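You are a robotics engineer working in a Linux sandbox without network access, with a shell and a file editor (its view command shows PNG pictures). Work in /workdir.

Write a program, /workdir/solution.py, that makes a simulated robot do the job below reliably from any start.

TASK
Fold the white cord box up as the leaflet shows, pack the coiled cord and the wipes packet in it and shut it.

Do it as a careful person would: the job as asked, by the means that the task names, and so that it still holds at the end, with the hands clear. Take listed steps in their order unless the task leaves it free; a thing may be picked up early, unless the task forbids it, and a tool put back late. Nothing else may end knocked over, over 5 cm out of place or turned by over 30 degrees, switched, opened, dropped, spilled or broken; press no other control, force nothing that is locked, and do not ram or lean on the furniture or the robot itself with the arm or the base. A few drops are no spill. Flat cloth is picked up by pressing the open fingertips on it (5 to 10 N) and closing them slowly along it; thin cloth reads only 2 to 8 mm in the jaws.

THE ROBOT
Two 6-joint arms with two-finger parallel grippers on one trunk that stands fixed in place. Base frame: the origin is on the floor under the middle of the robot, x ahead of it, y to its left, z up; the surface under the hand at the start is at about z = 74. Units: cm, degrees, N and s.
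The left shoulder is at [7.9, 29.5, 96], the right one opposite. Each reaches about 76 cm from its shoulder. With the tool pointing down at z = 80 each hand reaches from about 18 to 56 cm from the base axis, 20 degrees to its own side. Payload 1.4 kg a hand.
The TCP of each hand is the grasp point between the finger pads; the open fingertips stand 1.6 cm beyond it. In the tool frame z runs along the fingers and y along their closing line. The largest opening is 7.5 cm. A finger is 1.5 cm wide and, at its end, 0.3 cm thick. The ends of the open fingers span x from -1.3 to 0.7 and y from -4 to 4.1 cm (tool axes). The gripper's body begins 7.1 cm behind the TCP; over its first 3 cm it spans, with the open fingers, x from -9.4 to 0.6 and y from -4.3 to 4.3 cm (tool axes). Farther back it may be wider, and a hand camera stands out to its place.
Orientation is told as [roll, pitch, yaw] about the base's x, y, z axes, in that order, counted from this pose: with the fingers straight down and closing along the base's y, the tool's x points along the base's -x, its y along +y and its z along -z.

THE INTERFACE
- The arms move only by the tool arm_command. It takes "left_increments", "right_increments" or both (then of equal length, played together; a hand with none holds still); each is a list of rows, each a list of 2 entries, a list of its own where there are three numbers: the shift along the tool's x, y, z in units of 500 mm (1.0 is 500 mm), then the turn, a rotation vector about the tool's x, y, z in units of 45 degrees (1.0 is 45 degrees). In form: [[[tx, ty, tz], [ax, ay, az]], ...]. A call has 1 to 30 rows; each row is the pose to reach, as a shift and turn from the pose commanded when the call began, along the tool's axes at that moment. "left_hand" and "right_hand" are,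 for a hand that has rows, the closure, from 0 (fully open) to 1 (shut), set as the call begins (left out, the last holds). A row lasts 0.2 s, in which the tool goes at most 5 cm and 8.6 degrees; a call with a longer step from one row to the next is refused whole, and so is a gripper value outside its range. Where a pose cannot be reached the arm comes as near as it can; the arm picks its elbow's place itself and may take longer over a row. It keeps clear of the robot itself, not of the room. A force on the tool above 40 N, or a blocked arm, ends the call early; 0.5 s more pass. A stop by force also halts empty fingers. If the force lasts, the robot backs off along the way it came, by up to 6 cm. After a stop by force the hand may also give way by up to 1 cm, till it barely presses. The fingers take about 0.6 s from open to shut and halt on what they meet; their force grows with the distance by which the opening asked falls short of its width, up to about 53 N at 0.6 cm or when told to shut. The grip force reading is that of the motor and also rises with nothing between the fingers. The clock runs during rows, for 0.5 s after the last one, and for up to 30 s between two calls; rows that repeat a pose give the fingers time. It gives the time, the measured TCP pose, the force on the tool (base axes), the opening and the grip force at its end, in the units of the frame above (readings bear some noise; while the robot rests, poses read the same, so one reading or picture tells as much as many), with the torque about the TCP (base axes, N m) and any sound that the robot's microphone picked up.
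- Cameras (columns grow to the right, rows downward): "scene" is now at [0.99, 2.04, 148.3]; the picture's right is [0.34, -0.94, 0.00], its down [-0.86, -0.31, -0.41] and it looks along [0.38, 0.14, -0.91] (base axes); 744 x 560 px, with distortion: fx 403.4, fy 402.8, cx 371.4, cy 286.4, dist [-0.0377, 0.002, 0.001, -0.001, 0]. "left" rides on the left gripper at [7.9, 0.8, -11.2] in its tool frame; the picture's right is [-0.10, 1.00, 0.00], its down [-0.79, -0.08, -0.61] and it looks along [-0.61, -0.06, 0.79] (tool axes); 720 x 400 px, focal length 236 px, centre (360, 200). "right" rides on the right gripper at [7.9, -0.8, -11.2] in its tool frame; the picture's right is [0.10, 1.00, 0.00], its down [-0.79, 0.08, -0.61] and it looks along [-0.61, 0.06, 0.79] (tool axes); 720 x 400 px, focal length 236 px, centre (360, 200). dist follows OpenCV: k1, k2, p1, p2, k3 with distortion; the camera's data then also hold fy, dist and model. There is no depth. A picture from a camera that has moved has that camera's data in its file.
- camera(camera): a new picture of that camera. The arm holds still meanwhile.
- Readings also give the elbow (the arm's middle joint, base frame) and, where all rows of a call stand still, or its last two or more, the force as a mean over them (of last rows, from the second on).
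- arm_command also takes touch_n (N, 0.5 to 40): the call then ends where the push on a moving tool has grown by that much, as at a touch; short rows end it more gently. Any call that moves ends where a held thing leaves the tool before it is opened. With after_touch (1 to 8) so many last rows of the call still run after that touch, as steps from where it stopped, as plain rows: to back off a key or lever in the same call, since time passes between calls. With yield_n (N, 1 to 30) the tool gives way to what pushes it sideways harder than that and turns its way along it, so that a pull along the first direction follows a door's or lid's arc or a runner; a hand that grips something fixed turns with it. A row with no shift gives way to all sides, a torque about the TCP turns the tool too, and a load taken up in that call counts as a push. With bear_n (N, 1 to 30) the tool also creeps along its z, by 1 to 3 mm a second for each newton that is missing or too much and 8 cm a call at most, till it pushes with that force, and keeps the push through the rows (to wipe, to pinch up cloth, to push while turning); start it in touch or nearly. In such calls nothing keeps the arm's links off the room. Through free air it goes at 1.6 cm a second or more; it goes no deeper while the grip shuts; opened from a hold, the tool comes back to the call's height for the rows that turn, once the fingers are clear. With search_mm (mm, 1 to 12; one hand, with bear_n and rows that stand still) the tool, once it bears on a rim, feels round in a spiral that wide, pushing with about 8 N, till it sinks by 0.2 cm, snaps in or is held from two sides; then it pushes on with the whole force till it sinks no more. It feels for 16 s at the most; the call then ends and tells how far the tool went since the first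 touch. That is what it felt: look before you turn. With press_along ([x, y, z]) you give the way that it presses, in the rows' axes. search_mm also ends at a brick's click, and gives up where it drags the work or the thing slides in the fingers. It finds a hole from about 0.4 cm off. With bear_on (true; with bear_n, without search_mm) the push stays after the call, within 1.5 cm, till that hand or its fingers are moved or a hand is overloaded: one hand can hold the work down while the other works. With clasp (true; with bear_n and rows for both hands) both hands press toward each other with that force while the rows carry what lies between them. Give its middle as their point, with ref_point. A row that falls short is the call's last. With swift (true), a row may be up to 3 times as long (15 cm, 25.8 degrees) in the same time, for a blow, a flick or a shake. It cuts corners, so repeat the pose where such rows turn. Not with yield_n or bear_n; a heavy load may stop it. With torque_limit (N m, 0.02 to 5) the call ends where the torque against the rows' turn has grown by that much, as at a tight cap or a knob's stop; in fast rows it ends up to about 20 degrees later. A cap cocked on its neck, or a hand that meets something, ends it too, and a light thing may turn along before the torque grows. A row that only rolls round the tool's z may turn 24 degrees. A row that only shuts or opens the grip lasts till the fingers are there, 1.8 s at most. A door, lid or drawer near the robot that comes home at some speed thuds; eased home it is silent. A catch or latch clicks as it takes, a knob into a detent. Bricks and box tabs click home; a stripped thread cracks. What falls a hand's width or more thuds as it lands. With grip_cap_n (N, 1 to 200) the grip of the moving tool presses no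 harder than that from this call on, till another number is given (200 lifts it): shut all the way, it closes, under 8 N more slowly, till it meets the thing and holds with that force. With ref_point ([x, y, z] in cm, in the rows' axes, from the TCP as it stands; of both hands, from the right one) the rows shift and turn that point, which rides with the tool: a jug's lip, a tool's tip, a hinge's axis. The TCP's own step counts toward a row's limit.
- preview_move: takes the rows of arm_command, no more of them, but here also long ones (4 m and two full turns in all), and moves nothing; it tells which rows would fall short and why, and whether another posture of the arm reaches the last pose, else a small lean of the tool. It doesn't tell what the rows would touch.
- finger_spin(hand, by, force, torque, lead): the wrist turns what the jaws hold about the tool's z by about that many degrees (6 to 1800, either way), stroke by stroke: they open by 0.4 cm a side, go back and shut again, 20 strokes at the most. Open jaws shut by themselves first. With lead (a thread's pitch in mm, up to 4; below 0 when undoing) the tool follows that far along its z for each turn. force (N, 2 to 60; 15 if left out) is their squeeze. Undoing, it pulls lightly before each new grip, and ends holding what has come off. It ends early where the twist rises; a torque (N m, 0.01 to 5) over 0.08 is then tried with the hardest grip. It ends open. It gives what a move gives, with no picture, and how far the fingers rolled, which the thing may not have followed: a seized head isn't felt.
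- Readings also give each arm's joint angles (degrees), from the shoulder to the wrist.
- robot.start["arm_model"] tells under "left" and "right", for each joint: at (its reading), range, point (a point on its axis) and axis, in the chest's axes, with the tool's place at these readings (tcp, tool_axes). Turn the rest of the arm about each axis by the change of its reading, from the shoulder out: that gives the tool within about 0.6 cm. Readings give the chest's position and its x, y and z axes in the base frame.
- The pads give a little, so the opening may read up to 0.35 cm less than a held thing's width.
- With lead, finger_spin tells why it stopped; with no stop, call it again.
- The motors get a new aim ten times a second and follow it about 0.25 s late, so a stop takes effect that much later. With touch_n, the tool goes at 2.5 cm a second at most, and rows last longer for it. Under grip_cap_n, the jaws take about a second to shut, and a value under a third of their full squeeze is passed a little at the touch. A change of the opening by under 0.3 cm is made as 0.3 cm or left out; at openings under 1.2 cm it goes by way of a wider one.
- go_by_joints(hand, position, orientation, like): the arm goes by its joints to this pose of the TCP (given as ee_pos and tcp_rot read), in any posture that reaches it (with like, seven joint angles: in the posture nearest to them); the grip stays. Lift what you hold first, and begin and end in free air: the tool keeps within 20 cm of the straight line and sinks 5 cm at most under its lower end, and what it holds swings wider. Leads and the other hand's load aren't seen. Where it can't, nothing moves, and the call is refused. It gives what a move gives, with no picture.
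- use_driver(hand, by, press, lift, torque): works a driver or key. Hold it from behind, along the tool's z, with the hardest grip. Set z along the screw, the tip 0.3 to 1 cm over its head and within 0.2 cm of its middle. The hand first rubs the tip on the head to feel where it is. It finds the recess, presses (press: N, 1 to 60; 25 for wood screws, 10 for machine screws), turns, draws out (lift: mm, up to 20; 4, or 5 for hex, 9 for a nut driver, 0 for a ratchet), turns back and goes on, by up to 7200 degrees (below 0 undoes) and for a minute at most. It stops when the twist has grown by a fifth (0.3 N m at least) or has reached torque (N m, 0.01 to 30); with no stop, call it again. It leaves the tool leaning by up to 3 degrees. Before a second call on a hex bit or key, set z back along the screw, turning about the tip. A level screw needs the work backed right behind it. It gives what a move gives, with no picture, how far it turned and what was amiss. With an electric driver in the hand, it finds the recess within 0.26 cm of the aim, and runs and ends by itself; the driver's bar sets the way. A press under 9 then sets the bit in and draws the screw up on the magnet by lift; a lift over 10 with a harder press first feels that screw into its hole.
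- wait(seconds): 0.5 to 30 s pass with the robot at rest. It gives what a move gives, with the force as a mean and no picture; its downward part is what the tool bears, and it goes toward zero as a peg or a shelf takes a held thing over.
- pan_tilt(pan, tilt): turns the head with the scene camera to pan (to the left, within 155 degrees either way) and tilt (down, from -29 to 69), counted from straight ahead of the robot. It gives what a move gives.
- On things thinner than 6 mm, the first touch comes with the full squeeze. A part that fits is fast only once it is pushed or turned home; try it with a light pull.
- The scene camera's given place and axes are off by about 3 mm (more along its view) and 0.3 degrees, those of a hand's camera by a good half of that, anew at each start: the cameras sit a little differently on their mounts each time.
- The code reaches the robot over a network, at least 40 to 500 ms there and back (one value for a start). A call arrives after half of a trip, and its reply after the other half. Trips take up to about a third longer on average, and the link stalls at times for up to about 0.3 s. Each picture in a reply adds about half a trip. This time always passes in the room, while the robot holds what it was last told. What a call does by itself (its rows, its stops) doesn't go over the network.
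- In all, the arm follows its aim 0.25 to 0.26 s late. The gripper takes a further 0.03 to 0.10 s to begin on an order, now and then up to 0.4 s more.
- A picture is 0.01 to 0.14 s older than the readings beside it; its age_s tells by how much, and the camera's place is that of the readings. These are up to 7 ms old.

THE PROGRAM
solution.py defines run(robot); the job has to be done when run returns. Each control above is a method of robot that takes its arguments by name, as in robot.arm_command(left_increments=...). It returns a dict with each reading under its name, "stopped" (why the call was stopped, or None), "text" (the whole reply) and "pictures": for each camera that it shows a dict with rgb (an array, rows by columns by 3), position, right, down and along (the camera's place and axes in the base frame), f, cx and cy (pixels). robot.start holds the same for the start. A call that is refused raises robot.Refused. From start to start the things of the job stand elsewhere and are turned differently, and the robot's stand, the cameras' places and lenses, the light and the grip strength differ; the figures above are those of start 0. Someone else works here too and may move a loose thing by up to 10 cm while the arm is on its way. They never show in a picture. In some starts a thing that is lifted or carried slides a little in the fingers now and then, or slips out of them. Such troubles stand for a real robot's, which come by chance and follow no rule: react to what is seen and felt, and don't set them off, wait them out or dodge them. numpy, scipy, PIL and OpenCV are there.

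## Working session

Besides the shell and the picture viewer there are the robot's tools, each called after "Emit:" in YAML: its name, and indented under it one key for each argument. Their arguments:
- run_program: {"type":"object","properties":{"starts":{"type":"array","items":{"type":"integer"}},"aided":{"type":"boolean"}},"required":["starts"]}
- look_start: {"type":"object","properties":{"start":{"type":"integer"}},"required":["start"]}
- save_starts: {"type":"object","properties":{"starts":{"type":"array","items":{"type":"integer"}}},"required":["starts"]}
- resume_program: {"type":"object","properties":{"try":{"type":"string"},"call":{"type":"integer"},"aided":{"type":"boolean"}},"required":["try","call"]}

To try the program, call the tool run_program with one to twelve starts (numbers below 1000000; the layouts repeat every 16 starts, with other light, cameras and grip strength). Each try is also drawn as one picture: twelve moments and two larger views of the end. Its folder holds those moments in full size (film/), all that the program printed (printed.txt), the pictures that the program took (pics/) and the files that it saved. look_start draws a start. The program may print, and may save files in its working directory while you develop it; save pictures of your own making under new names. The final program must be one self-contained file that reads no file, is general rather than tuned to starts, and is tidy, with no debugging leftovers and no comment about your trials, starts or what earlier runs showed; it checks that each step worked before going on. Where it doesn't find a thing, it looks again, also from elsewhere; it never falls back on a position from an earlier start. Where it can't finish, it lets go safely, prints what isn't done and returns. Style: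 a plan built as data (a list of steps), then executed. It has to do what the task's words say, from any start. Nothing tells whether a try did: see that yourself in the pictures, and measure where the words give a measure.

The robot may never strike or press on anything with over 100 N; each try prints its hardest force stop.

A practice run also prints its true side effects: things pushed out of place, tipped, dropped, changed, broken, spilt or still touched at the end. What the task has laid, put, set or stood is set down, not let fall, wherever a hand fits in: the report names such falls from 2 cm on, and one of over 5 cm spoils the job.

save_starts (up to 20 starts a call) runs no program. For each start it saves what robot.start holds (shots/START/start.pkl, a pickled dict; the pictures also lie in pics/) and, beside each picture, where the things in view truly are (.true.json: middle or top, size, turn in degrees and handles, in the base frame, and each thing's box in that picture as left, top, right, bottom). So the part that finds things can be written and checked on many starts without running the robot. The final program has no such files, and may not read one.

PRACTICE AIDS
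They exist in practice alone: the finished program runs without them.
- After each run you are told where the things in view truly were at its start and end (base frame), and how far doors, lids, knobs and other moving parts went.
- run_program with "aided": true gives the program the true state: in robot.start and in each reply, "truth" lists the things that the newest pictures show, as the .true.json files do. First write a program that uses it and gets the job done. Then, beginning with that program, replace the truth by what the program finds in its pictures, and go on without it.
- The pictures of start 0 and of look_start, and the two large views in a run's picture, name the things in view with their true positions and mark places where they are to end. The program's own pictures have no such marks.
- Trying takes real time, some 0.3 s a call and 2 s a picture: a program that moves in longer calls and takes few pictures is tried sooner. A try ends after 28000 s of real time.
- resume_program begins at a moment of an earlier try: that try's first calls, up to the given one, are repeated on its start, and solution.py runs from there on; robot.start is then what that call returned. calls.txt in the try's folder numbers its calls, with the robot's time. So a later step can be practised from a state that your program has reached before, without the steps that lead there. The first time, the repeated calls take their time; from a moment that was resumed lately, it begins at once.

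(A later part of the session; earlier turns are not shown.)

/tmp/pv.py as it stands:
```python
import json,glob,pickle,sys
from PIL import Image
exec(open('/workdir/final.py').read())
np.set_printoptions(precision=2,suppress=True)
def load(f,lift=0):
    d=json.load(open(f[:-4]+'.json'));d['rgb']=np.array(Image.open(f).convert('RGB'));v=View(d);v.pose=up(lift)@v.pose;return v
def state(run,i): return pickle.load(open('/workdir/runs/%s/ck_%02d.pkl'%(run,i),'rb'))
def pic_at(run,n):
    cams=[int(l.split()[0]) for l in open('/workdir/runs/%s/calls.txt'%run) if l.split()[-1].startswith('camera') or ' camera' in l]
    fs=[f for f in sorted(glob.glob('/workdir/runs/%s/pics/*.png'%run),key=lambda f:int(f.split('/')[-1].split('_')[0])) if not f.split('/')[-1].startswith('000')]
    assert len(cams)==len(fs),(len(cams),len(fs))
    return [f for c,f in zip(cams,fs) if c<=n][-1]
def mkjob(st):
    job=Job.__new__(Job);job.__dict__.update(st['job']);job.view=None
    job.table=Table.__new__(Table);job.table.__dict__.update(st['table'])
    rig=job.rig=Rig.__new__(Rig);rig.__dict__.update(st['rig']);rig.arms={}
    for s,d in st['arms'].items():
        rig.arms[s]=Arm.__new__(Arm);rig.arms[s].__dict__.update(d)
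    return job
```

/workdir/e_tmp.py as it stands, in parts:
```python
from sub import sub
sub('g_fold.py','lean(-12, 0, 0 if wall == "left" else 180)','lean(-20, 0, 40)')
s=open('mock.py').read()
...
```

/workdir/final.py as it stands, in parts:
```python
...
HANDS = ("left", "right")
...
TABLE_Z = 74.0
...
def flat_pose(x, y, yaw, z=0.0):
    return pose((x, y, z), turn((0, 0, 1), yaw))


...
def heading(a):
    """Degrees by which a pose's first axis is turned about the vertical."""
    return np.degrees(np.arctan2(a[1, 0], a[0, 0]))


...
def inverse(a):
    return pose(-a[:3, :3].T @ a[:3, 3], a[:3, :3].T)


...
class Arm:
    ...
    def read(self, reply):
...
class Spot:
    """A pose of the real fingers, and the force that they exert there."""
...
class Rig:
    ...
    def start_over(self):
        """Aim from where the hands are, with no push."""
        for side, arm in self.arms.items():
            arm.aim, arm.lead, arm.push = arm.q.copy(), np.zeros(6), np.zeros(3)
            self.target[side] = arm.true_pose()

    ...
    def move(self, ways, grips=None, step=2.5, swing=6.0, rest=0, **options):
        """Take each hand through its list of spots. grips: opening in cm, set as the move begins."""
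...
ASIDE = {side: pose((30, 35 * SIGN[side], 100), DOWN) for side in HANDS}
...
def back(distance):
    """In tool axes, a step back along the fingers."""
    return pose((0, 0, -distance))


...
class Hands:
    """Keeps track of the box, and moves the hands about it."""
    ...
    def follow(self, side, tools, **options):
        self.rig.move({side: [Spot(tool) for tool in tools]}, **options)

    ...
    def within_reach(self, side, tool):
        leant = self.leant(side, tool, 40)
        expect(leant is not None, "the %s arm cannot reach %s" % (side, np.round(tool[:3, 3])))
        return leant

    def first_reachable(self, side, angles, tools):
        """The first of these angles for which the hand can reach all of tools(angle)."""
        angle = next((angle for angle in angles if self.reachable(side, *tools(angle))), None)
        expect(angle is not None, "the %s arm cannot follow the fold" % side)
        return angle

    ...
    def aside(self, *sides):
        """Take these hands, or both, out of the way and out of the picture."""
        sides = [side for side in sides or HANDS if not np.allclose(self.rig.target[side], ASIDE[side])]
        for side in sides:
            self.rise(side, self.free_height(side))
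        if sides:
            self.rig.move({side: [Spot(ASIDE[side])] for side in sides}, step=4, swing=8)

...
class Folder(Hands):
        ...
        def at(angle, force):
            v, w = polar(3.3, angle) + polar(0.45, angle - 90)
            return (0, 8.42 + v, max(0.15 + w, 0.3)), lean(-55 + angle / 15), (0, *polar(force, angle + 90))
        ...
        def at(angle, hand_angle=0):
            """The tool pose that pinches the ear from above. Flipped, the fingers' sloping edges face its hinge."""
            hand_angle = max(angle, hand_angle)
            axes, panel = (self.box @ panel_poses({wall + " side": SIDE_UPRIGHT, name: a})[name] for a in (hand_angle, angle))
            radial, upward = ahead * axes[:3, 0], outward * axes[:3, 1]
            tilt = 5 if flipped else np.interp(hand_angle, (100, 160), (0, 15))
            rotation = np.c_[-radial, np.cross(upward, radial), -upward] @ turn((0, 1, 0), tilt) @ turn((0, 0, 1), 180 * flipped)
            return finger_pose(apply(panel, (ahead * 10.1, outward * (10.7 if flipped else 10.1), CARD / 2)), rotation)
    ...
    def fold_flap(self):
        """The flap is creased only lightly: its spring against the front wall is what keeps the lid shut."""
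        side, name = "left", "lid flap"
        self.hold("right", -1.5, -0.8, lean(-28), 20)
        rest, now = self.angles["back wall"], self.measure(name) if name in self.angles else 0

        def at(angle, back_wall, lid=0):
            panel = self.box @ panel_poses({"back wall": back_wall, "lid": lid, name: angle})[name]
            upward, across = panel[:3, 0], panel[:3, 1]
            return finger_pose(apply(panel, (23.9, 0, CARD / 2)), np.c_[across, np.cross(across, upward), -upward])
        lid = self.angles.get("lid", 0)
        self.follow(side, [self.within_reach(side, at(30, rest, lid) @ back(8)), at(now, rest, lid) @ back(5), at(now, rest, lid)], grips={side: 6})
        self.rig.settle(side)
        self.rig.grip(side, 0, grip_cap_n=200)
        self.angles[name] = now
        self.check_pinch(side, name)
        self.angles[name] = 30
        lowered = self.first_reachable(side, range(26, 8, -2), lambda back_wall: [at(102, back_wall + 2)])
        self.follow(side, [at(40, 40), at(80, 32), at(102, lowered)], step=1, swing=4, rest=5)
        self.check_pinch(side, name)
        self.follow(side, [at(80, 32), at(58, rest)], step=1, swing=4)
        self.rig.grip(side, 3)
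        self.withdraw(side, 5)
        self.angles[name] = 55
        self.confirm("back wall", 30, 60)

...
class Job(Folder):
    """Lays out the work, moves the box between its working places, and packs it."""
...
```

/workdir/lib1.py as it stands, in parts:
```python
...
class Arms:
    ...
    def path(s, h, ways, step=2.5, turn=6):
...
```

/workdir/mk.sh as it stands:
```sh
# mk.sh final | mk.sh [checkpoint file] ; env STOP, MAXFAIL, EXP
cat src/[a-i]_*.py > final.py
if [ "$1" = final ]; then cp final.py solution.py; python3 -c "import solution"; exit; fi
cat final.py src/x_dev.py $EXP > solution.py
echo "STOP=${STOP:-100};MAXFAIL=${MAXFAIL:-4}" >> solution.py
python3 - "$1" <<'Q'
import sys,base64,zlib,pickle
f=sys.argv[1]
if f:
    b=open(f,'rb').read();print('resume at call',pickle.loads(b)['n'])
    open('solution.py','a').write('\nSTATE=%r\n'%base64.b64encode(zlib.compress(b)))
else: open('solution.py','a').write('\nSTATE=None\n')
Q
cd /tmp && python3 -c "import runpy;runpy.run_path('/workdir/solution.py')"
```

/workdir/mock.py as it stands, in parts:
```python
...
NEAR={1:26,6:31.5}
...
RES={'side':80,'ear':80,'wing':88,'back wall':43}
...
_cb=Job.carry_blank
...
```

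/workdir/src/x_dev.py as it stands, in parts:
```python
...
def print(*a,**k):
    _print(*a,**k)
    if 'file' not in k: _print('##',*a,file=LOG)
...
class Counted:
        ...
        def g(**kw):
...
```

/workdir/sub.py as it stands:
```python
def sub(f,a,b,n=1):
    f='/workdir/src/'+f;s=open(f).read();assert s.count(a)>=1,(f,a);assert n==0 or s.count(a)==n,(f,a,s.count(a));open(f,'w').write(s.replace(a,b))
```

```bash
cd /workdir && cat mockall.sh && cat mock.py && nproc
```

```text
python3 mock.py 0 1 2 3 4 5 6 7 > /tmp/m1.txt 2>&1 & python3 mock.py 8 9 10 11 12 13 14 15 > /tmp/m2.txt 2>&1; wait; cat /tmp/m1.txt /tmp/m2.txt | cut -c1-${W:-300}
import pickle,json,sys,time,traceback
src=open('final.py').read()
exec(src)
NEAR={1:26,6:31.5}
FAR=[61,74,63,67,69,67,78,69,62,63,69,64,69,64,63,69]
class Mock:
    class Refused(Exception): pass
    def __init__(s,st):
        s.start=st;s.arms={h:Arm(h,st) for h in HANDS};s.w={h:7.5 for h in HANDS};s.n=0;s.rows=0
    def reply(s):
        r={'stopped':None,'text':''};s.n+=1
        for h,a in s.arms.items():
            r[h+'_ee_pos']=a.command[:3,3];r[h+'_tcp_rot']=Rotation.from_matrix(a.command[:3,:3]@DOWN).as_euler('xyz',degrees=True)
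            q=np.zeros(7);q[JOINTS]=a.q;r[h+'_joint angles']=q;r[h+'_gripper_width']=s.w[h];r[h+'_ft_force']=[0,0,0]
        return r
    def arm_command(s,**k):
        for h,a in s.arms.items():
            if h+'_increments' in k:
                c=a.command;s.rows+=len(k[h+'_increments'])
                for t,r in k[h+'_increments']:
                    a.command=c@pose(np.array(t)*50,from_rotvec(np.array(r)*45));a.q,_=a.solve(a.command,a.q,margin=0);c0=a.clearance(a.q);CL[STEP]=min(CL.get(STEP,9),c0);YM[STEP]=max(YM.get(STEP,0),a.chain(a.q)[1][:,1].max())
            if h+'_hand' in k: s.w[h]=7.5*(1-k[h+'_hand'])
        return s.reply()
    def wait(s,**k): return s.reply()
    def preview_move(s,**k): return {"text":""}
_expect=expect
def expect(c,m):
    if 'reach' in m or 'follow' in m or 'clasp' in m: _expect(c,m)
def settle(self,*a,**k): pass
Arm.shift_camera=lambda *a:None;Rig.settle=settle;Rig.sight=lambda *a:True;Rig.hand_view=lambda *a:None
Rig.press_to=lambda self,side,tool,opening,limit,within=0:self.move({side:[Spot(tool)]},{side:opening})
RES={'side':80,'ear':80,'wing':88,'back wall':43}
def confirm(self,name,lo,hi):
    self.aside()
    if name=='front wall': self.angles.update(ROLLED)
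    else: self.angles[name]=RES.get(name,RES.get(name.split()[-1]))
    self.angles.setdefault('lid',0)
Job.is_packed=lambda *a:True;Hands.confirm=confirm;Hands.locate=lambda s:None;Hands.measure=lambda s,n:10
Job.spot_thing=lambda s,n,v,l=0:(lambda f:f if -85<heading(f)<95 else f@flat_pose(0,0,180))(s.lying[n])
_pd=Job.put_down
def put_down(s,name,tool,o):
    _pd(s,name,tool,o);tools=[tool];s.lying[name]=flat_pose(*(tools[-1]@inverse(s.g))[:2,3],heading(tools[-1]@inverse(s.g)),TABLE_Z);OUT.append('%s->%s'%(name[0],s.lying[name][:2,3].round().astype(int)))
Job.put_down=put_down
_pu=Job.pick_up
def pick_up(s,*a): s.g=_pu(s,*a);return s.g
Job.pick_up=pick_up
_cb=Job.carry_blank
def cb(s,g): _cb(s,g);OUT.append('carry->%s %.0f'%(s.box[:2,3].round().astype(int),heading(s.box)))
Job.carry_blank=cb
Job.cord_in_box=lambda s:(0.5,-3.8)
RIGHT=dict(enumerate([-28.4,-33.2,-28.4,-23.6,-27.6,-18.4,-33.6,-23.6,-18.8,-18.4,-33.6,-33.2,-22.8,-28.4,-23.6,-28.4]))
for s in map(int,sys.argv[1:]) if sys.argv[1:] else range(16):
    st=pickle.load(open(f'shots/{s}/start.pkl','rb'));tr={t['name']:t for t in json.load(open(f'shots/{s}/pics/000_scene.true.json'))['things']}
    for c in HANDS: tr={**{t['name']:t for t in json.load(open(f'shots/{s}/pics/000_{c}.true.json'))['things']},**tr}
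    STEP=0;CL={};YM={};job=Job(Mock(st));OUT=[];t0=time.time()
    job.rig.move({side: [Spot(ASIDE[side])] for side in HANDS}, step=4)
    b=tr['white cord box'];job.box=flat_pose(*b['centre'][:2],(b['yaw']+90+180)%360-180,TABLE_Z)
    job.lying={n:flat_pose(*tr[k]['centre'][:2],tr[k]['yaw'],TABLE_Z) for n,k in(('cord','coiled cord'),('wipes','wipes packet'))}
    table=job.table=Table.__new__(Table);table.near=NEAR.get(s,20);table.far=FAR[s];table.right=RIGHT.get(s,min(-24,job.lying['wipes'][1,3]-5))
    def find_mat(v): return (MAP[...,0]>table.near)&(MAP[...,0]<table.far)&(MAP[...,1]>table.right)&(MAP[...,1]<table.right+82)
    table.verge=(MAP[...,0]>table.near)&(MAP[...,0]<table.far)&(MAP[...,1]<table.right+1)&(MAP[...,1]>table.right-8)
    import inspect,textwrap
    job.places=working_places(table)
    CL={}
    for STEP,st in enumerate(PLAN[1:],1):
        try:
            if st[1]: job.arrange(st[1])
            st[2](job,*st[3:])
        except Failure as e:
            OUT.append('FAIL[%s: %s @%s]'%(st[0],e,[f.lineno for f in traceback.extract_tb(e.__traceback__)][1:3]));job.let_go()
            job.angles.update(ROLLED if 'roll the' in st[0] else {'back wall':43,'lid':0} if 'raise' in st[0] else {})
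    print(s,job.rig.robot.n,job.rig.robot.rows,'%.0fs'%(time.time()-t0),' '.join(OUT),{k:round(float(v),1) for k,v in CL.items() if v<1},'Y',{k:round(float(v)) for k,v in YM.items() if v>40},flush=True)
2
```

```bash
cd /workdir && cp final.py final_v1.py && cat > /tmp/e.py <<'E'
import sys
sys.path.insert(0,'/workdir')
from sub import sub
sub('g_fold.py','''        self.follow(side, [self.within_reach(side, at(30, rest, lid) @ back(8)), at(now, rest, lid) @ back(5), at(now, rest, lid)], grips={side: 6})
''','''        first = self.first_reachable(side, now + np.arange(0, 30, 2), lambda a: (at(a, rest, lid) @ back(5), at(a, rest, lid)))
        self.follow(side, [self.within_reach(side, at(max(30, first), rest, lid) @ back(8)), at(first, rest, lid) @ back(5), at(first, rest, lid)],
                    grips={side: 6})
''')
E
python3 /tmp/e.py && bash mk.sh && python3 - <<'E'
import pickle,glob,numpy as np
exec(open('/tmp/pv.py').read())
errs=[];rows=[]
for f in sorted(glob.glob('/workdir/runs/0[89]*/ck_15.pkl')):
    r=f.split('/')[-2]
    try: st=pickle.load(open(f,'rb'))
    except Exception as e: continue
    e={s:st['arms'][s]['error'] for s in HANDS}
    if len(e['left'])==24: errs.append(e)
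    a=st['job']['angles'];rows.append([a.get(k,0) for k in('back wall','lid','left lid wing','right lid wing')])
pickle.dump(errs,open('/workdir/errs.pkl','wb'));print(len(errs));rows=np.array(rows);print(rows.min(0),rows.mean(0),rows.max(0))
# placement scatter
for i,place in ((5,'flat'),(10,'sideways'),(13,'farther out'),(16,'packing'),(19,'packing')):
    d=[]
    for f in sorted(glob.glob('/workdir/runs/09*/ck_%02d.pkl'%i)+glob.glob('/workdir/runs/088*/ck_%02d.pkl'%i)):
        st=pickle.load(open(f,'rb'));g=st['job']['places'][place];b=st['job']['box']
        d.append([*(b[:2,3]-g[:2,3]),heading(inverse(g)@b)])
    d=np.array(d);print(i,place,len(d),d.min(0),d.max(0))
E
```

```text
33
[37.48 -4.76 86.29 86.54] [41.09 -3.67 89.22 88.07] [43.59 -2.5  90.71 89.38]
5 flat 24 [ 0.07 -0.53 -0.79] [0.87 0.36 3.97]
10 sideways 24 [-0.53 -0.24 -1.38] [0.3  0.38 0.08]
13 farther out 24 [-0.54 -1.01 -0.32] [0.58 0.34 1.17]
16 packing 23 [-0.44 -0.46 -0.62] [0.25 0.13 0.69]
19 packing 23 [-0.39 -0.47 -0.54] [0.29 0.13 0.76]
```

```bash
cd /workdir && python3 - <<'E'
s=open('mock.py').read()
s=s.replace("for s in map(int,sys.argv[1:]) if sys.argv[1:] else range(16):\n","""import os
ERRS=pickle.load(open('errs.pkl','rb'));J=float(os.environ.get('J',1))
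def jitter(b): return flat_pose(*(b[:2,3]+J*rng.uniform(-.8,.8,2)),heading(b)+J*rng.uniform(-1.6,1.6),TABLE_Z)
_sb=Job.slide_box
def sb(s,*a): _sb(s,*a);s.box=jitter(s.box)
Job.slide_box=sb
def cb(s,g): _cb(s,g);s.box=jitter(s.box)
Job.carry_blank=cb
def confirm(self,name,lo,hi):
    self.aside()
    if name=='back wall': self.angles[name]=rng.uniform(36,45);self.angles['lid']=rng.uniform(-5,-2)
    else: self.angles[name]=RES.get(name,RES.get(name.split()[-1]))+rng.uniform(-2,2)
Hands.confirm=confirm
for seed in map(int,sys.argv[1:]):
    s=seed%16;rng=np.random.default_rng(seed)
""")
s=s.replace("    job.rig.move({side: [Spot(ASIDE[side])] for side in HANDS}, step=4)\n","""    for h in HANDS: job.rig.arms[h].error=ERRS[rng.integers(len(ERRS))][h]*1.15
    job.rig.start_over()
    job.rig.move({side: [Spot(ASIDE[side])] for side in HANDS}, step=4)
""")
s=s.replace("table.near=NEAR.get(s,20)","table.near=NEAR.get(s,20)+rng.uniform(-.7,.7)")
s=s.replace("    print(s,job.rig.robot.n,","    print(seed,s,'%.0fs'%(time.time()-t0),*[o for o in OUT if 'FAIL' in o],{k:round(float(v),1) for k,v in CL.items() if v<0.3},flush=True)\n    if 0: print(s,job.rig.robot.n,")
open('mock2.py','w').write(s)
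E
export OMP_NUM_THREADS=1 OPENBLAS_NUM_THREADS=1
(python3 mock2.py $(seq 0 39) > /tmp/m1.txt 2>&1 & python3 mock2.py $(seq 6 16 400) $(seq 1 16 240) > /tmp/m2.txt 2>&1; wait); cat /tmp/m1.txt /tmp/m2.txt | grep -v -E "^[0-9]+ [0-9]+ [0-9]+s \{\}$" | cut -c1-260; cat /tmp/m1.txt /tmp/m2.txt | wc -l; head -3 /tmp/m1.txt
```

```text
80
0 0 8s {}
1 1 5s {}
2 2 5s {}
```

```bash
cd /workdir && export OMP_NUM_THREADS=1 OPENBLAS_NUM_THREADS=1; sed "s/open('final.py')/open('final_v1.py')/" mock2.py > /tmp/mock1.py; python3 /tmp/mock1.py 6 22 38 54 70 86 | cut -c1-200; echo; (J=2.3 python3 mock2.py $(seq 100 179) > /tmp/m1.txt 2>&1 & J=2.3 python3 mock2.py $(seq 6 16 800) $(seq 1 16 480) > /tmp/m2.txt 2>&1; wait); cat /tmp/m1.txt /tmp/m2.txt | grep -v -E "^[0-9]+ [0-9]+ [0-9]+s \{\}$" | cut -c1-260; cat /tmp/m1.txt /tmp/m2.txt | wc -l
```

```text
6 6 5s {}
22 6 5s FAIL[fold the lid's flap: the left arm cannot reach [40.  30.7 87.7] @[1343, 958]] {}
38 6 5s FAIL[fold the lid's flap: the left arm cannot reach [41.2 30.6 89.6] @[1343, 958]] {}
54 6 5s FAIL[fold the lid's flap: the left arm cannot reach [42.2 29.  90.1] @[1343, 958]] {}
70 6 5s FAIL[fold the lid's flap: the left arm cannot reach [41.8 31.2 88.7] @[1343, 958]] {}
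86 6 5s {}

103 7 5s {6: 0.1}
106 10 5s {6: -0.5}
126 14 5s {6: -0.2}
152 8 5s {5: -0.5}
166 6 5s FAIL[fold in the right front ear: the right arm cannot follow the fold @[1121, 980]] {}
176 0 8s {5: 0.3}
166 6 5s FAIL[fold in the right front ear: the right arm cannot follow the fold @[1121, 980]] {}
241 1 5s {15: 0.2}
449 1 5s {5: 0.2}
160
```

```bash
cd /workdir && bash mk.sh final && diff final_v1.py solution.py
```

```text
1343c1343,1345
<         self.follow(side, [self.within_reach(side, at(30, rest, lid) @ back(8)), at(now, rest, lid) @ back(5), at(now, rest, lid)], grips={side: 6})
---
>         first = self.first_reachable(side, now + np.arange(0, 30, 2), lambda a: (at(a, rest, lid) @ back(5), at(a, rest, lid)))
>         self.follow(side, [self.within_reach(side, at(max(30, first), rest, lid) @ back(8)), at(first, rest, lid) @ back(5), at(first, rest, lid)],
>                     grips={side: 6})
```

Emit:
run_program:
  starts: [118,134,150,124,125,126,127,128,129,130,131,132]

```text
start 118: the program ran to its end; ended at 1219 s after 860 calls; force stops 0; side effects: none; picture: runs/094_start118/film.png
truly, at the start (base frame, cm): white cord box middle [44.5, -0.5, 74.1], turned -84.0 degrees; coiled cord middle [49.1, 23.3, 74.8], turned -87.0 degrees; white cord box inside top [44.7, -0.5, 74.3], turned -84.0 degrees; wipes packet middle [49.2, -22.5, 74.8], turned 90.0 degrees; white cord box right front ear middle [36.9, -12.2, 74.1], turned to -0.0 degrees (shut 90.0, open 0.0); white cord box left front ear middle [34.6, 9.2, 74.1], turned to -0.0 degrees (shut 90.0, open 0.0); white cord box left side middle [43.4, 10.2, 74.1], turned to 0.0 degrees (shut 90.0, open 0.0); white cord box right side middle [45.7, -11.3,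 74.1], turned to 0.0 degrees (shut 90.0, open 0.0); white cord box wall top middle [33.3, -1.8, 74.1], turned to -0.0 degrees (shut 90.0, open 0.0); white cord box front wall middle [35.9, -1.5, 74.1], turned to -0.0 degrees (shut 90.0, open 0.0); white cord box inner wall middle [30.6, -2.1, 74.1], turned to -0.0 degrees (shut 90.0, open 0.0); white cord box left back ear middle [51.9, 11.1, 74.1], turned to 0.0 degrees (shut 90.0, open 0.0); white cord box right back ear middle [54.2, -10.3, 74.1], turned to 0.0 degrees (shut 90.0, open 0.0); white cord box back wall middle [53.1, 0.4, 74.1], turned to -0.0 degrees (shut 90.0, open 0.0); white cord box left lid wing middle [60.4, 10.9, 74.1], turned to 0.0 degrees (shut 90.0, open 0.0); white cord box right lid wing middle [62.5, -8.3, 74.1], turned to 0.0 degrees (shut 90.0, open 0.0)
truly, at the end (base frame, cm): coiled cord middle [40.6, 5.2, 75.1], turned 157.0 degrees; white cord box inside top [38.2, 5.7, 74.3], turned -5.0 degrees; orange patch cord middle [44.3, -46.0, 74.2]; white cord box back wall middle [38.8, 11.8, 76.5], turned to 87.5 degrees (shut 90.0, open 0.0); blue patch cord middle [43.9, -55.4, 74.2]; white cord box left lid wing middle [30.3, 6.7, 76.9], turned to 89.0 degrees (shut 90.0, open 0.0); white cord box lid middle [38.3, 6.2, 78.6], turned to 94.9 degrees (shut 90.0, open 0.0); white cord box left side middle [29.8, 6.3, 76.5], turned to 89.6 degrees (shut 90.0, open 0.0); orange plug middle [57.9, -43.6, 74.5], turned -90.0 degrees; orange plug middle [57.9, -48.4, 74.5], turned -90.0 degrees; white cord box wall top middle [37.6, -0.4, 78.9], turned to 80.7 degrees (shut 90.0, open 0.0); blue plug middle [57.5, -53.0, 74.5], turned -90.0 degrees; white cord box right side middle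 [46.6, 4.7, 76.5], turned to 89.6 degrees (shut 90.0, open 0.0); white cord box front wall middle [37.6, -0.8, 76.5], turned to 89.5 degrees (shut 90.0, open 0.0); white cord box lid flap middle [37.7, 0.4, 76.5], turned to 84.8 degrees (shut 90.0, open 0.0); white cord box inner wall middle [37.7, 0.0, 76.6], turned to 98.3 degrees (shut 90.0, open 0.0)
truly, parts that move: white cord box right front ear turns from 90 (shut) to 0 (open) degrees: -0 at the start, -8.5 to 154.8 on the way, 89.6 at the end; white cord box left front ear turns from 90 (shut) to 0 (open) degrees: -0 at the start, -11.3 to 162.4 on the way, 89.6 at the end; white cord box left side turns from 90 (shut) to 0 (open) degrees: 0 at the start, -0.2 to 139.9 on the way, 89.6 at the end; white cord box right side turns from 90 (shut) to 0 (open) degrees: 0 at the start, 0 to 138.6 on the way, 89.6 at the end; white cord box wall top turns from 90 (shut) to 0 (open) degrees: -0 at the start, -0 to 97.8 on the way, 80.7 at the end; white cord box front wall turns from 90 (shut) to 0 (open) degrees: -0 at the start, -0.4 to 93.2 on the way, 89.5 at the end; white cord box inner wall turns from 90 (shut) to 0 (open) degrees: -0 at the start, -0 to 109.6 on the way, 98.3 at the end; white cord box left back ear turns from 90 (shut) to 0 (open) degrees: 0 at the start, -11.2 to 162.5 on the way, 89.3 at the end
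The box is folded, packed and shut.

start 134: the program ran to its end; ended at 1185 s after 825 calls; force stops 0; side effects: none; picture: runs/094_start134/film.png
truly, at the start (base frame, cm): white cord box middle [44.5, -0.5, 74.1], turned -84.0 degrees; coiled cord middle [49.1, 23.3, 74.8], turned -87.0 degrees; white cord box inside top [44.7, -0.5, 74.3], turned -84.0 degrees; wipes packet middle [49.2, -22.5, 74.8], turned 90.0 degrees; white cord box right front ear middle [36.9, -12.2, 74.1], turned to -0.0 degrees (shut 90.0, open 0.0); white cord box left front ear middle [34.6, 9.2, 74.1], turned to -0.0 degrees (shut 90.0, open 0.0); white cord box right side middle [45.7, -11.3, 74.1], turned to 0.0 degrees (shut 90.0, open 0.0); white cord box left side middle [43.4, 10.2, 74.1], turned to 0.0 degrees (shut 90.0, open 0.0); white cord box wall top middle [33.3, -1.8, 74.1], turned to -0.0 degrees (shut 90.0, open 0.0); white cord box inner wall middle [30.6, -2.1, 74.1], turned to -0.0 degrees (shut 90.0, open 0.0); white cord box front wall middle [35.9, -1.5, 74.1], turned to -0.0 degrees (shut 90.0, open 0.0); white cord box right back ear middle [54.2, -10.3, 74.1], turned to 0.0 degrees (shut 90.0, open 0.0); white cord box left back ear middle [51.9, 11.1, 74.1], turned to 0.0 degrees (shut 90.0, open 0.0); white cord box back wall middle [53.1, 0.4, 74.1], turned to -0.0 degrees (shut 90.0, open 0.0); white cord box right lid wing middle [62.5, -8.3, 74.1], turned to 0.0 degrees (shut 90.0, open 0.0); white cord box left lid wing middle [60.4, 10.9, 74.1], turned to 0.0 degrees (shut 90.0, open 0.0)
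truly, at the end (base frame, cm): coiled cord middle [40.7, 5.8, 75.1], turned 161.0 degrees; white cord box inside top [38.1, 6.0, 74.3], turned -6.0 degrees; orange patch cord middle [44.3, -46.0, 74.2]; white cord box back wall middle [38.7, 12.2, 76.5], turned to 87.4 degrees (shut 90.0, open 0.0); blue patch cord middle [43.9, -55.4, 74.2]; white cord box left lid wing middle [30.2, 7.1, 76.9], turned to 88.5 degrees (shut 90.0, open 0.0); white cord box lid middle [38.2, 6.5, 78.6], turned to 94.5 degrees (shut 90.0, open 0.0); white cord box left side middle [29.7, 6.7, 76.5], turned to 89.6 degrees (shut 90.0, open 0.0); orange plug middle [57.9, -43.6, 74.5], turned -90.0 degrees; orange plug middle [57.9, -48.4, 74.5], turned -90.0 degrees; white cord box wall top middle [37.5, -0.1, 78.9], turned to 83.1 degrees (shut 90.0, open 0.0); white cord box right side middle [46.5, 5.0, 76.5], turned to 89.6 degrees (shut 90.0, open 0.0); blue plug middle [57.5, -53.0, 74.5], turned -90.0 degrees; white cord box front wall middle [37.5, -0.4, 76.5], turned to 89.4 degrees (shut 90.0, open 0.0); white cord box lid flap middle [37.6, 0.7, 76.5], turned to 85.1 degrees (shut 90.0, open 0.0); white cord box inner wall middle [37.6, 0.3, 76.6], turned to 95.9 degrees (shut 90.0, open 0.0)
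truly, parts that move: white cord box right front ear turns from 90 (shut) to 0 (open) degrees: -0 at the start, -8.3 to 155.4 on the way, 89.6 at the end; white cord box left front ear turns from 90 (shut) to 0 (open) degrees: -0 at the start, -8.6 to 163.4 on the way, 89.6 at the end; white cord box right side turns from 90 (shut) to 0 (open) degrees: 0 at the start, 0 to 138.5 on the way, 89.6 at the end; white cord box left side turns from 90 (shut) to 0 (open) degrees: 0 at the start, -0.2 to 138.6 on the way, 89.6 at the end; white cord box wall top turns from 90 (shut) to 0 (open) degrees: -0 at the start, -0 to 97.6 on the way, 83.1 at the end; white cord box inner wall turns from 90 (shut) to 0 (open) degrees: -0 at the start, -0 to 109.6 on the way, 95.9 at the end; white cord box front wall turns from 90 (shut) to 0 (open) degrees: -0 at the start, -0.2 to 93.2 on the way, 89.4 at the end; white cord box right back ear turns from 90 (shut) to 0 (open) degrees: 0 at the start, -8.3 to 162.1 on the way, 89.3 at the end
The box is folded, packed and shut.

start 150: the program ran to its end; ended at 1120 s after 872 calls; force stops 0; side effects: none; picture: runs/094_start150/film.png
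truly, at the start (base frame, cm): white cord box middle [44.5, -0.5, 74.1], turned -84.0 degrees; coiled cord middle [49.1, 23.3, 74.8], turned -87.0 degrees; white cord box inside top [44.7, -0.5, 74.3], turned -84.0 degrees; wipes packet middle [49.2, -22.5, 74.8], turned 90.0 degrees; white cord box right front ear middle [36.9, -12.2, 74.1], turned to -0.0 degrees (shut 90.0, open 0.0); white cord box right side middle [45.7, -11.3, 74.1], turned to 0.0 degrees (shut 90.0, open 0.0); white cord box wall top middle [33.3, -1.8, 74.1], turned to -0.0 degrees (shut 90.0, open 0.0); white cord box front wall middle [35.9, -1.5, 74.1], turned to -0.0 degrees (shut 90.0, open 0.0); white cord box inner wall middle [30.6, -2.1, 74.1], turned to -0.0 degrees (shut 90.0, open 0.0); white cord box left front ear middle [34.6, 9.2, 74.1], turned to -0.0 degrees (shut 90.0, open 0.0); white cord box right back ear middle [54.2, -10.3, 74.1], turned to 0.0 degrees (shut 90.0, open 0.0); white cord box left side middle [43.4, 10.2, 74.1], turned to 0.0 degrees (shut 90.0, open 0.0); white cord box back wall middle [53.1, 0.4, 74.1], turned to -0.0 degrees (shut 90.0, open 0.0); white cord box left back ear middle [51.9, 11.1, 74.1], turned to 0.0 degrees (shut 90.0, open 0.0); white cord box right lid wing middle [62.5, -8.3, 74.1], turned to 0.0 degrees (shut 90.0, open 0.0); orange patch cord middle [44.3, -46.0, 74.2]
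truly, at the end (base frame, cm): coiled cord middle [40.3, 4.7, 75.1], turned 163.0 degrees; white cord box inside top [37.7, 4.9, 74.3], turned -5.0 degrees; orange patch cord middle [44.3, -46.0, 74.2]; white cord box back wall middle [38.3, 11.1, 76.5], turned to 87.4 degrees (shut 90.0, open 0.0); blue patch cord middle [43.9, -55.4, 74.2]; white cord box left lid wing middle [29.8, 6.0, 76.9], turned to 88.1 degrees (shut 90.0, open 0.0); white cord box lid middle [37.8, 5.5, 78.6], turned to 94.6 degrees (shut 90.0, open 0.0); white cord box left side middle [29.3, 5.6, 76.5], turned to 89.6 degrees (shut 90.0, open 0.0); orange plug middle [57.9, -43.6, 74.5], turned -90.0 degrees; orange plug middle [57.9, -48.4, 74.5], turned -90.0 degrees; white cord box wall top middle [37.1, -1.2, 78.9], turned to 83.2 degrees (shut 90.0, open 0.0); blue plug middle [57.5, -53.0, 74.5], turned -90.0 degrees; white cord box right side middle [46.1, 4.0, 76.5], turned to 89.6 degrees (shut 90.0, open 0.0); white cord box front wall middle [37.1, -1.5, 76.5], turned to 89.4 degrees (shut 90.0, open 0.0); white cord box inner wall middle [37.2, -0.8, 76.6], turned to 95.8 degrees (shut 90.0, open 0.0); white cord box lid flap middle [37.2, -0.3, 76.5], turned to 85.0 degrees (shut 90.0, open 0.0)
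truly, parts that move: white cord box right front ear turns from 90 (shut) to 0 (open) degrees: -0 at the start, -11.2 to 155.8 on the way, 89.6 at the end; white cord box right side turns from 90 (shut) to 0 (open) degrees: 0 at the start, 0 to 139.9 on the way, 89.6 at the end; white cord box wall top turns from 90 (shut) to 0 (open) degrees: -0 at the start, -0 to 98.5 on the way, 83.2 at the end; white cord box front wall turns from 90 (shut) to 0 (open) degrees: -0 at the start, -0.3 to 92.7 on the way, 89.4 at the end; white cord box inner wall turns from 90 (shut) to 0 (open) degrees: -0 at the start, -0 to 100.2 on the way, 95.8 at the end; white cord box left front ear turns from 90 (shut) to 0 (open) degrees: -0 at the start, -10.5 to 163.2 on the way, 89.6 at the end; white cord box right back ear turns from 90 (shut) to 0 (open) degrees: 0 at the start, -11.2 to 162.2 on the way, 89.4 at the end; white cord box left side turns from 90 (shut) to 0 (open) degrees: 0 at the start, -0.2 to 139.5 on the way, 89.6 at the end
The box is folded, packed and shut.

start 124: the program ran to its end; ended at 1125 s after 821 calls; force stops 0; side effects: none; picture: runs/094_start124/film.png
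truly, at the start (base frame, cm): white cord box middle [33.0, 5.1, 74.1], turned -98.0 degrees; coiled cord middle [42.6, 23.3, 74.8], turned 98.0 degrees; white cord box inside top [33.1, 5.1, 74.3], turned -98.0 degrees; wipes packet middle [34.7, -21.9, 74.8], turned 41.0 degrees; blue patch cord middle [33.9, -45.4, 74.2]; white cord box left front ear middle [25.7, 17.0, 74.1], turned to -0.0 degrees (shut 90.0, open 0.0); white cord box left side middle [34.5, 15.8, 74.1], turned to 0.0 degrees (shut 90.0, open 0.0); blue plug middle [47.5, -47.8, 74.5], turned -90.0 degrees; teal plug middle [47.9, -52.4, 74.5], turned -90.0 degrees; orange patch cord middle [34.3, -36.0, 74.2]; blue plug middle [47.5, -43.0, 74.5], turned -90.0 degrees; white cord box front wall middle [24.4, 6.3, 74.1], turned to -0.0 degrees (shut 90.0, open 0.0); white cord box wall top middle [21.8, 6.7, 74.1], turned to -0.0 degrees (shut 90.0, open 0.0); orange plug middle [47.9, -38.4, 74.5], turned -90.0 degrees; white cord box left back ear middle [43.0, 14.5, 74.1], turned to 0.0 degrees (shut 90.0, open 0.0); white cord box inner wall middle [19.2, 7.0, 74.1], turned to -0.0 degrees (shut 90.0, open 0.0)
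truly, at the end (base frame, cm): coiled cord middle [35.8, 3.7, 75.1], turned -17.0 degrees; white cord box inside top [33.4, 3.8, 74.3], turned 0.0 degrees; orange patch cord middle [34.3, -36.0, 74.2]; blue patch cord middle [33.9, -45.4, 74.2]; orange plug middle [47.9, -33.6, 74.5], turned -90.0 degrees; orange plug middle [47.9, -38.4, 74.5], turned -90.0 degrees; blue plug middle [47.5, -43.0, 74.5], turned -90.0 degrees; blue plug middle [47.5, -47.8, 74.5], turned -90.0 degrees; white cord box back wall middle [33.4, 10.0, 76.5], turned to 87.3 degrees (shut 90.0, open 0.0); teal plug middle [47.9, -52.4, 74.5], turned -90.0 degrees; white cord box lid middle [33.4, 4.4, 78.8], turned to 92.7 degrees (shut 90.0, open 0.0); white cord box left lid wing middle [25.4, 4.1, 77.1], turned to 88.8 degrees (shut 90.0, open 0.0); white cord box left side middle [25.0, 3.7, 76.5], turned to 89.2 degrees (shut 90.0, open 0.0); white cord box wall top middle [33.4, -2.3, 78.9], turned to 82.9 degrees (shut 90.0, open 0.0); light source middle [61.8, -46.0, 78.6], turned -90.0 degrees; white cord box right lid wing middle [41.4, 4.1, 77.1], turned to 88.2 degrees (shut 90.0, open 0.0)
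truly, parts that move: white cord box left front ear turns from 90 (shut) to 0 (open) degrees: -0 at the start, -8.8 to 164 on the way, 89.6 at the end; white cord box left side turns from 90 (shut) to 0 (open) degrees: 0 at the start, -0.2 to 138.7 on the way, 89.2 at the end; white cord box front wall turns from 90 (shut) to 0 (open) degrees: -0 at the start, -0 to 93.1 on the way, 89.4 at the end; white cord box wall top turns from 90 (shut) to 0 (open) degrees: -0 at the start, -0 to 97.9 on the way, 82.9 at the end; white cord box left back ear turns from 90 (shut) to 0 (open) degrees: 0 at the start, -8.8 to 163.6 on the way, 89.3 at the end; white cord box inner wall turns from 90 (shut) to 0 (open) degrees: -0 at the start, -0 to 107 on the way, 96.1 at the end; white cord box back wall turns from 90 (shut) to 0 (open) degrees: -0 at the start, -9.4 to 90.6 on the way, 87.3 at the end; white cord box left lid wing turns from 90 (shut) to 0 (open) degrees: 0 at the start, 0 to 151.7 on the way, 88.8 at the end
The box is folded, packed and shut.

start 125: the program ran to its end; ended at 1172 s after 878 calls; force stops 0; side effects: none; picture: runs/094_start125/film.png
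truly, at the start (base frame, cm): white cord box middle [33.7, -0.2, 74.1], turned -86.0 degrees; coiled cord middle [42.0, 29.0, 74.8], turned -109.0 degrees; white cord box inside top [33.8, -0.2, 74.3], turned -86.0 degrees; wipes packet middle [37.1, -25.8, 74.8], turned 27.0 degrees; white cord box right front ear middle [25.5, -11.5, 74.1], turned to -0.0 degrees (shut 90.0, open 0.0); white cord box front wall middle [25.0, -0.8, 74.1], turned to -0.0 degrees (shut 90.0, open 0.0); white cord box wall top middle [22.4, -0.9, 74.1], turned to -0.0 degrees (shut 90.0, open 0.0); white cord box inner wall middle [19.7, -1.1, 74.1], turned to 0.0 degrees (shut 90.0, open 0.0); white cord box right side middle [34.4, -10.9, 74.1], turned to -0.0 degrees (shut 90.0, open 0.0); white cord box left front ear middle [24.1, 10.0, 74.1], turned to -0.0 degrees (shut 90.0, open 0.0); white cord box right back ear middle [42.9, -10.3, 74.1], turned to 0.0 degrees (shut 90.0, open 0.0); white cord box back wall middle [42.3, 0.4, 74.1], turned to -0.0 degrees (shut 90.0, open 0.0); white cord box left side middle [32.9, 10.6, 74.1], turned to -0.0 degrees (shut 90.0, open 0.0); white cord box left back ear middle [41.5, 11.1, 74.1], turned to 0.0 degrees (shut 90.0, open 0.0); white cord box right lid wing middle [51.3, -8.7, 74.1], turned to 0.0 degrees (shut 90.0, open 0.0); white cord box lid middle [50.3, 0.9, 74.1], turned to -0.0 degrees (shut 90.0, open 0.0)
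truly, at the end (base frame, cm): coiled cord middle [36.3, 4.5, 75.1], turned 162.0 degrees; white cord box inside top [33.8, 4.4, 74.3], turned 0.0 degrees; orange patch cord middle [29.3, -41.0, 74.2]; orange plug middle [42.9, -38.6, 74.5], turned -90.0 degrees; orange plug middle [42.9, -43.4, 74.5], turned -90.0 degrees; blue patch cord middle [28.9, -50.4, 74.2]; blue plug middle [42.5, -48.0, 74.5], turned -90.0 degrees; blue plug middle [42.5, -52.8, 74.5], turned -90.0 degrees; white cord box back wall middle [33.8, 10.6, 76.5], turned to 87.5 degrees (shut 90.0, open 0.0); teal plug middle [42.9, -57.4, 74.5], turned -90.0 degrees; white cord box lid middle [33.8, 5.0, 78.6], turned to 95.0 degrees (shut 90.0, open 0.0); light source middle [56.8, -51.0, 78.6], turned -90.0 degrees; white cord box left lid wing middle [25.8, 4.7, 76.9], turned to 89.0 degrees (shut 90.0, open 0.0); white cord box left side middle [25.4, 4.2, 76.5], turned to 89.6 degrees (shut 90.0, open 0.0); white cord box wall top middle [33.8, -1.7, 78.9], turned to 80.9 degrees (shut 90.0, open 0.0); white cord box right lid wing middle [41.8, 4.8, 76.9], turned to 88.7 degrees (shut 90.0, open 0.0)
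truly, parts that move: white cord box right front ear turns from 90 (shut) to 0 (open) degrees: -0 at the start, -8.3 to 157.3 on the way, 89.6 at the end; white cord box front wall turns from 90 (shut) to 0 (open) degrees: -0 at the start, -0 to 92.8 on the way, 89.5 at the end; white cord box wall top turns from 90 (shut) to 0 (open) degrees: -0 at the start, -0 to 97.4 on the way, 80.9 at the end; white cord box inner wall turns from 90 (shut) to 0 (open) degrees: 0 at the start, 0 to 108.9 on the way, 98.1 at the end; white cord box right side turns from 90 (shut) to 0 (open) degrees: -0 at the start, -0 to 138.5 on the way, 89.6 at the end; white cord box left front ear turns from 90 (shut) to 0 (open) degrees: -0 at the start, -9.7 to 164.1 on the way, 89.6 at the end; white cord box right back ear turns from 90 (shut) to 0 (open) degrees: 0 at the start, -8.3 to 159.1 on the way, 89.3 at the end; white cord box back wall turns from 90 (shut) to 0 (open) degrees: -0 at the start, -11.3 to 90.6 on the way, 87.5 at the end
The box is folded, packed and shut.

start 126: the program ran to its end; ended at 1293 s after 895 calls; force stops 0; side effects: none; picture: runs/094_start126/film.png
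truly, at the start (base frame, cm): white cord box middle [28.1, 5.0, 74.1], turned -97.0 degrees; coiled cord middle [41.5, 25.6, 74.8], turned 137.0 degrees; white cord box inside top [28.2, 5.0, 74.3], turned -97.0 degrees; wipes packet middle [34.0, -15.7, 74.8], turned -133.0 degrees; white cord box left back ear middle [37.9, 14.6, 74.1], turned to 0.0 degrees (shut 90.0, open 0.0); white cord box left side middle [29.4, 15.7, 74.1], turned to 0.0 degrees (shut 90.0, open 0.0); white cord box left lid wing middle [46.2, 12.4, 74.1], turned to 0.0 degrees (shut 90.0, open 0.0); white cord box left front ear middle [20.7, 16.8, 74.1], turned to -0.0 degrees (shut 90.0, open 0.0); white cord box back wall middle [36.6, 3.9, 74.1], turned to -0.0 degrees (shut 90.0, open 0.0); blue patch cord middle [28.9, -45.4, 74.2]; orange patch cord middle [29.3, -36.0, 74.2]; white cord box lid middle [44.7, 2.9, 74.1], turned to -0.0 degrees (shut 90.0, open 0.0); white cord box front wall middle [19.5, 6.1, 74.1], turned to -0.0 degrees (shut 90.0, open 0.0); blue plug middle [42.5, -43.0, 74.5], turned -90.0 degrees; blue plug middle [42.5, -47.8, 74.5], turned -90.0 degrees; orange plug middle [42.9, -38.4, 74.5], turned -90.0 degrees
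truly, at the end (base frame, cm): coiled cord middle [36.6, 4.0, 75.1], turned -15.0 degrees; white cord box inside top [34.2, 4.1, 74.3], turned 0.0 degrees; orange patch cord middle [29.3, -36.0, 74.2]; blue patch cord middle [28.9, -45.4, 74.2]; orange plug middle [42.9, -33.6, 74.5], turned -90.0 degrees; orange plug middle [42.9, -38.4, 74.5], turned -90.0 degrees; blue plug middle [42.5, -43.0, 74.5], turned -90.0 degrees; blue plug middle [42.5, -47.8, 74.5], turned -90.0 degrees; teal plug middle [42.9, -52.4, 74.5], turned -90.0 degrees; white cord box back wall middle [34.2, 10.3, 76.5], turned to 87.5 degrees (shut 90.0, open 0.0); light source middle [56.8, -46.0, 78.6], turned -90.0 degrees; white cord box lid middle [34.2, 4.6, 78.7], turned to 94.3 degrees (shut 90.0, open 0.0); white cord box left lid wing middle [26.2, 4.4, 76.9], turned to 88.6 degrees (shut 90.0, open 0.0); white cord box left side middle [25.8, 3.9, 76.5], turned to 89.5 degrees (shut 90.0, open 0.0); white cord box wall top middle [34.2, -2.1, 78.9], turned to 83.6 degrees (shut 90.0, open 0.0); white cord box right lid wing middle [42.2, 4.4, 76.9], turned to 87.7 degrees (shut 90.0, open 0.0)
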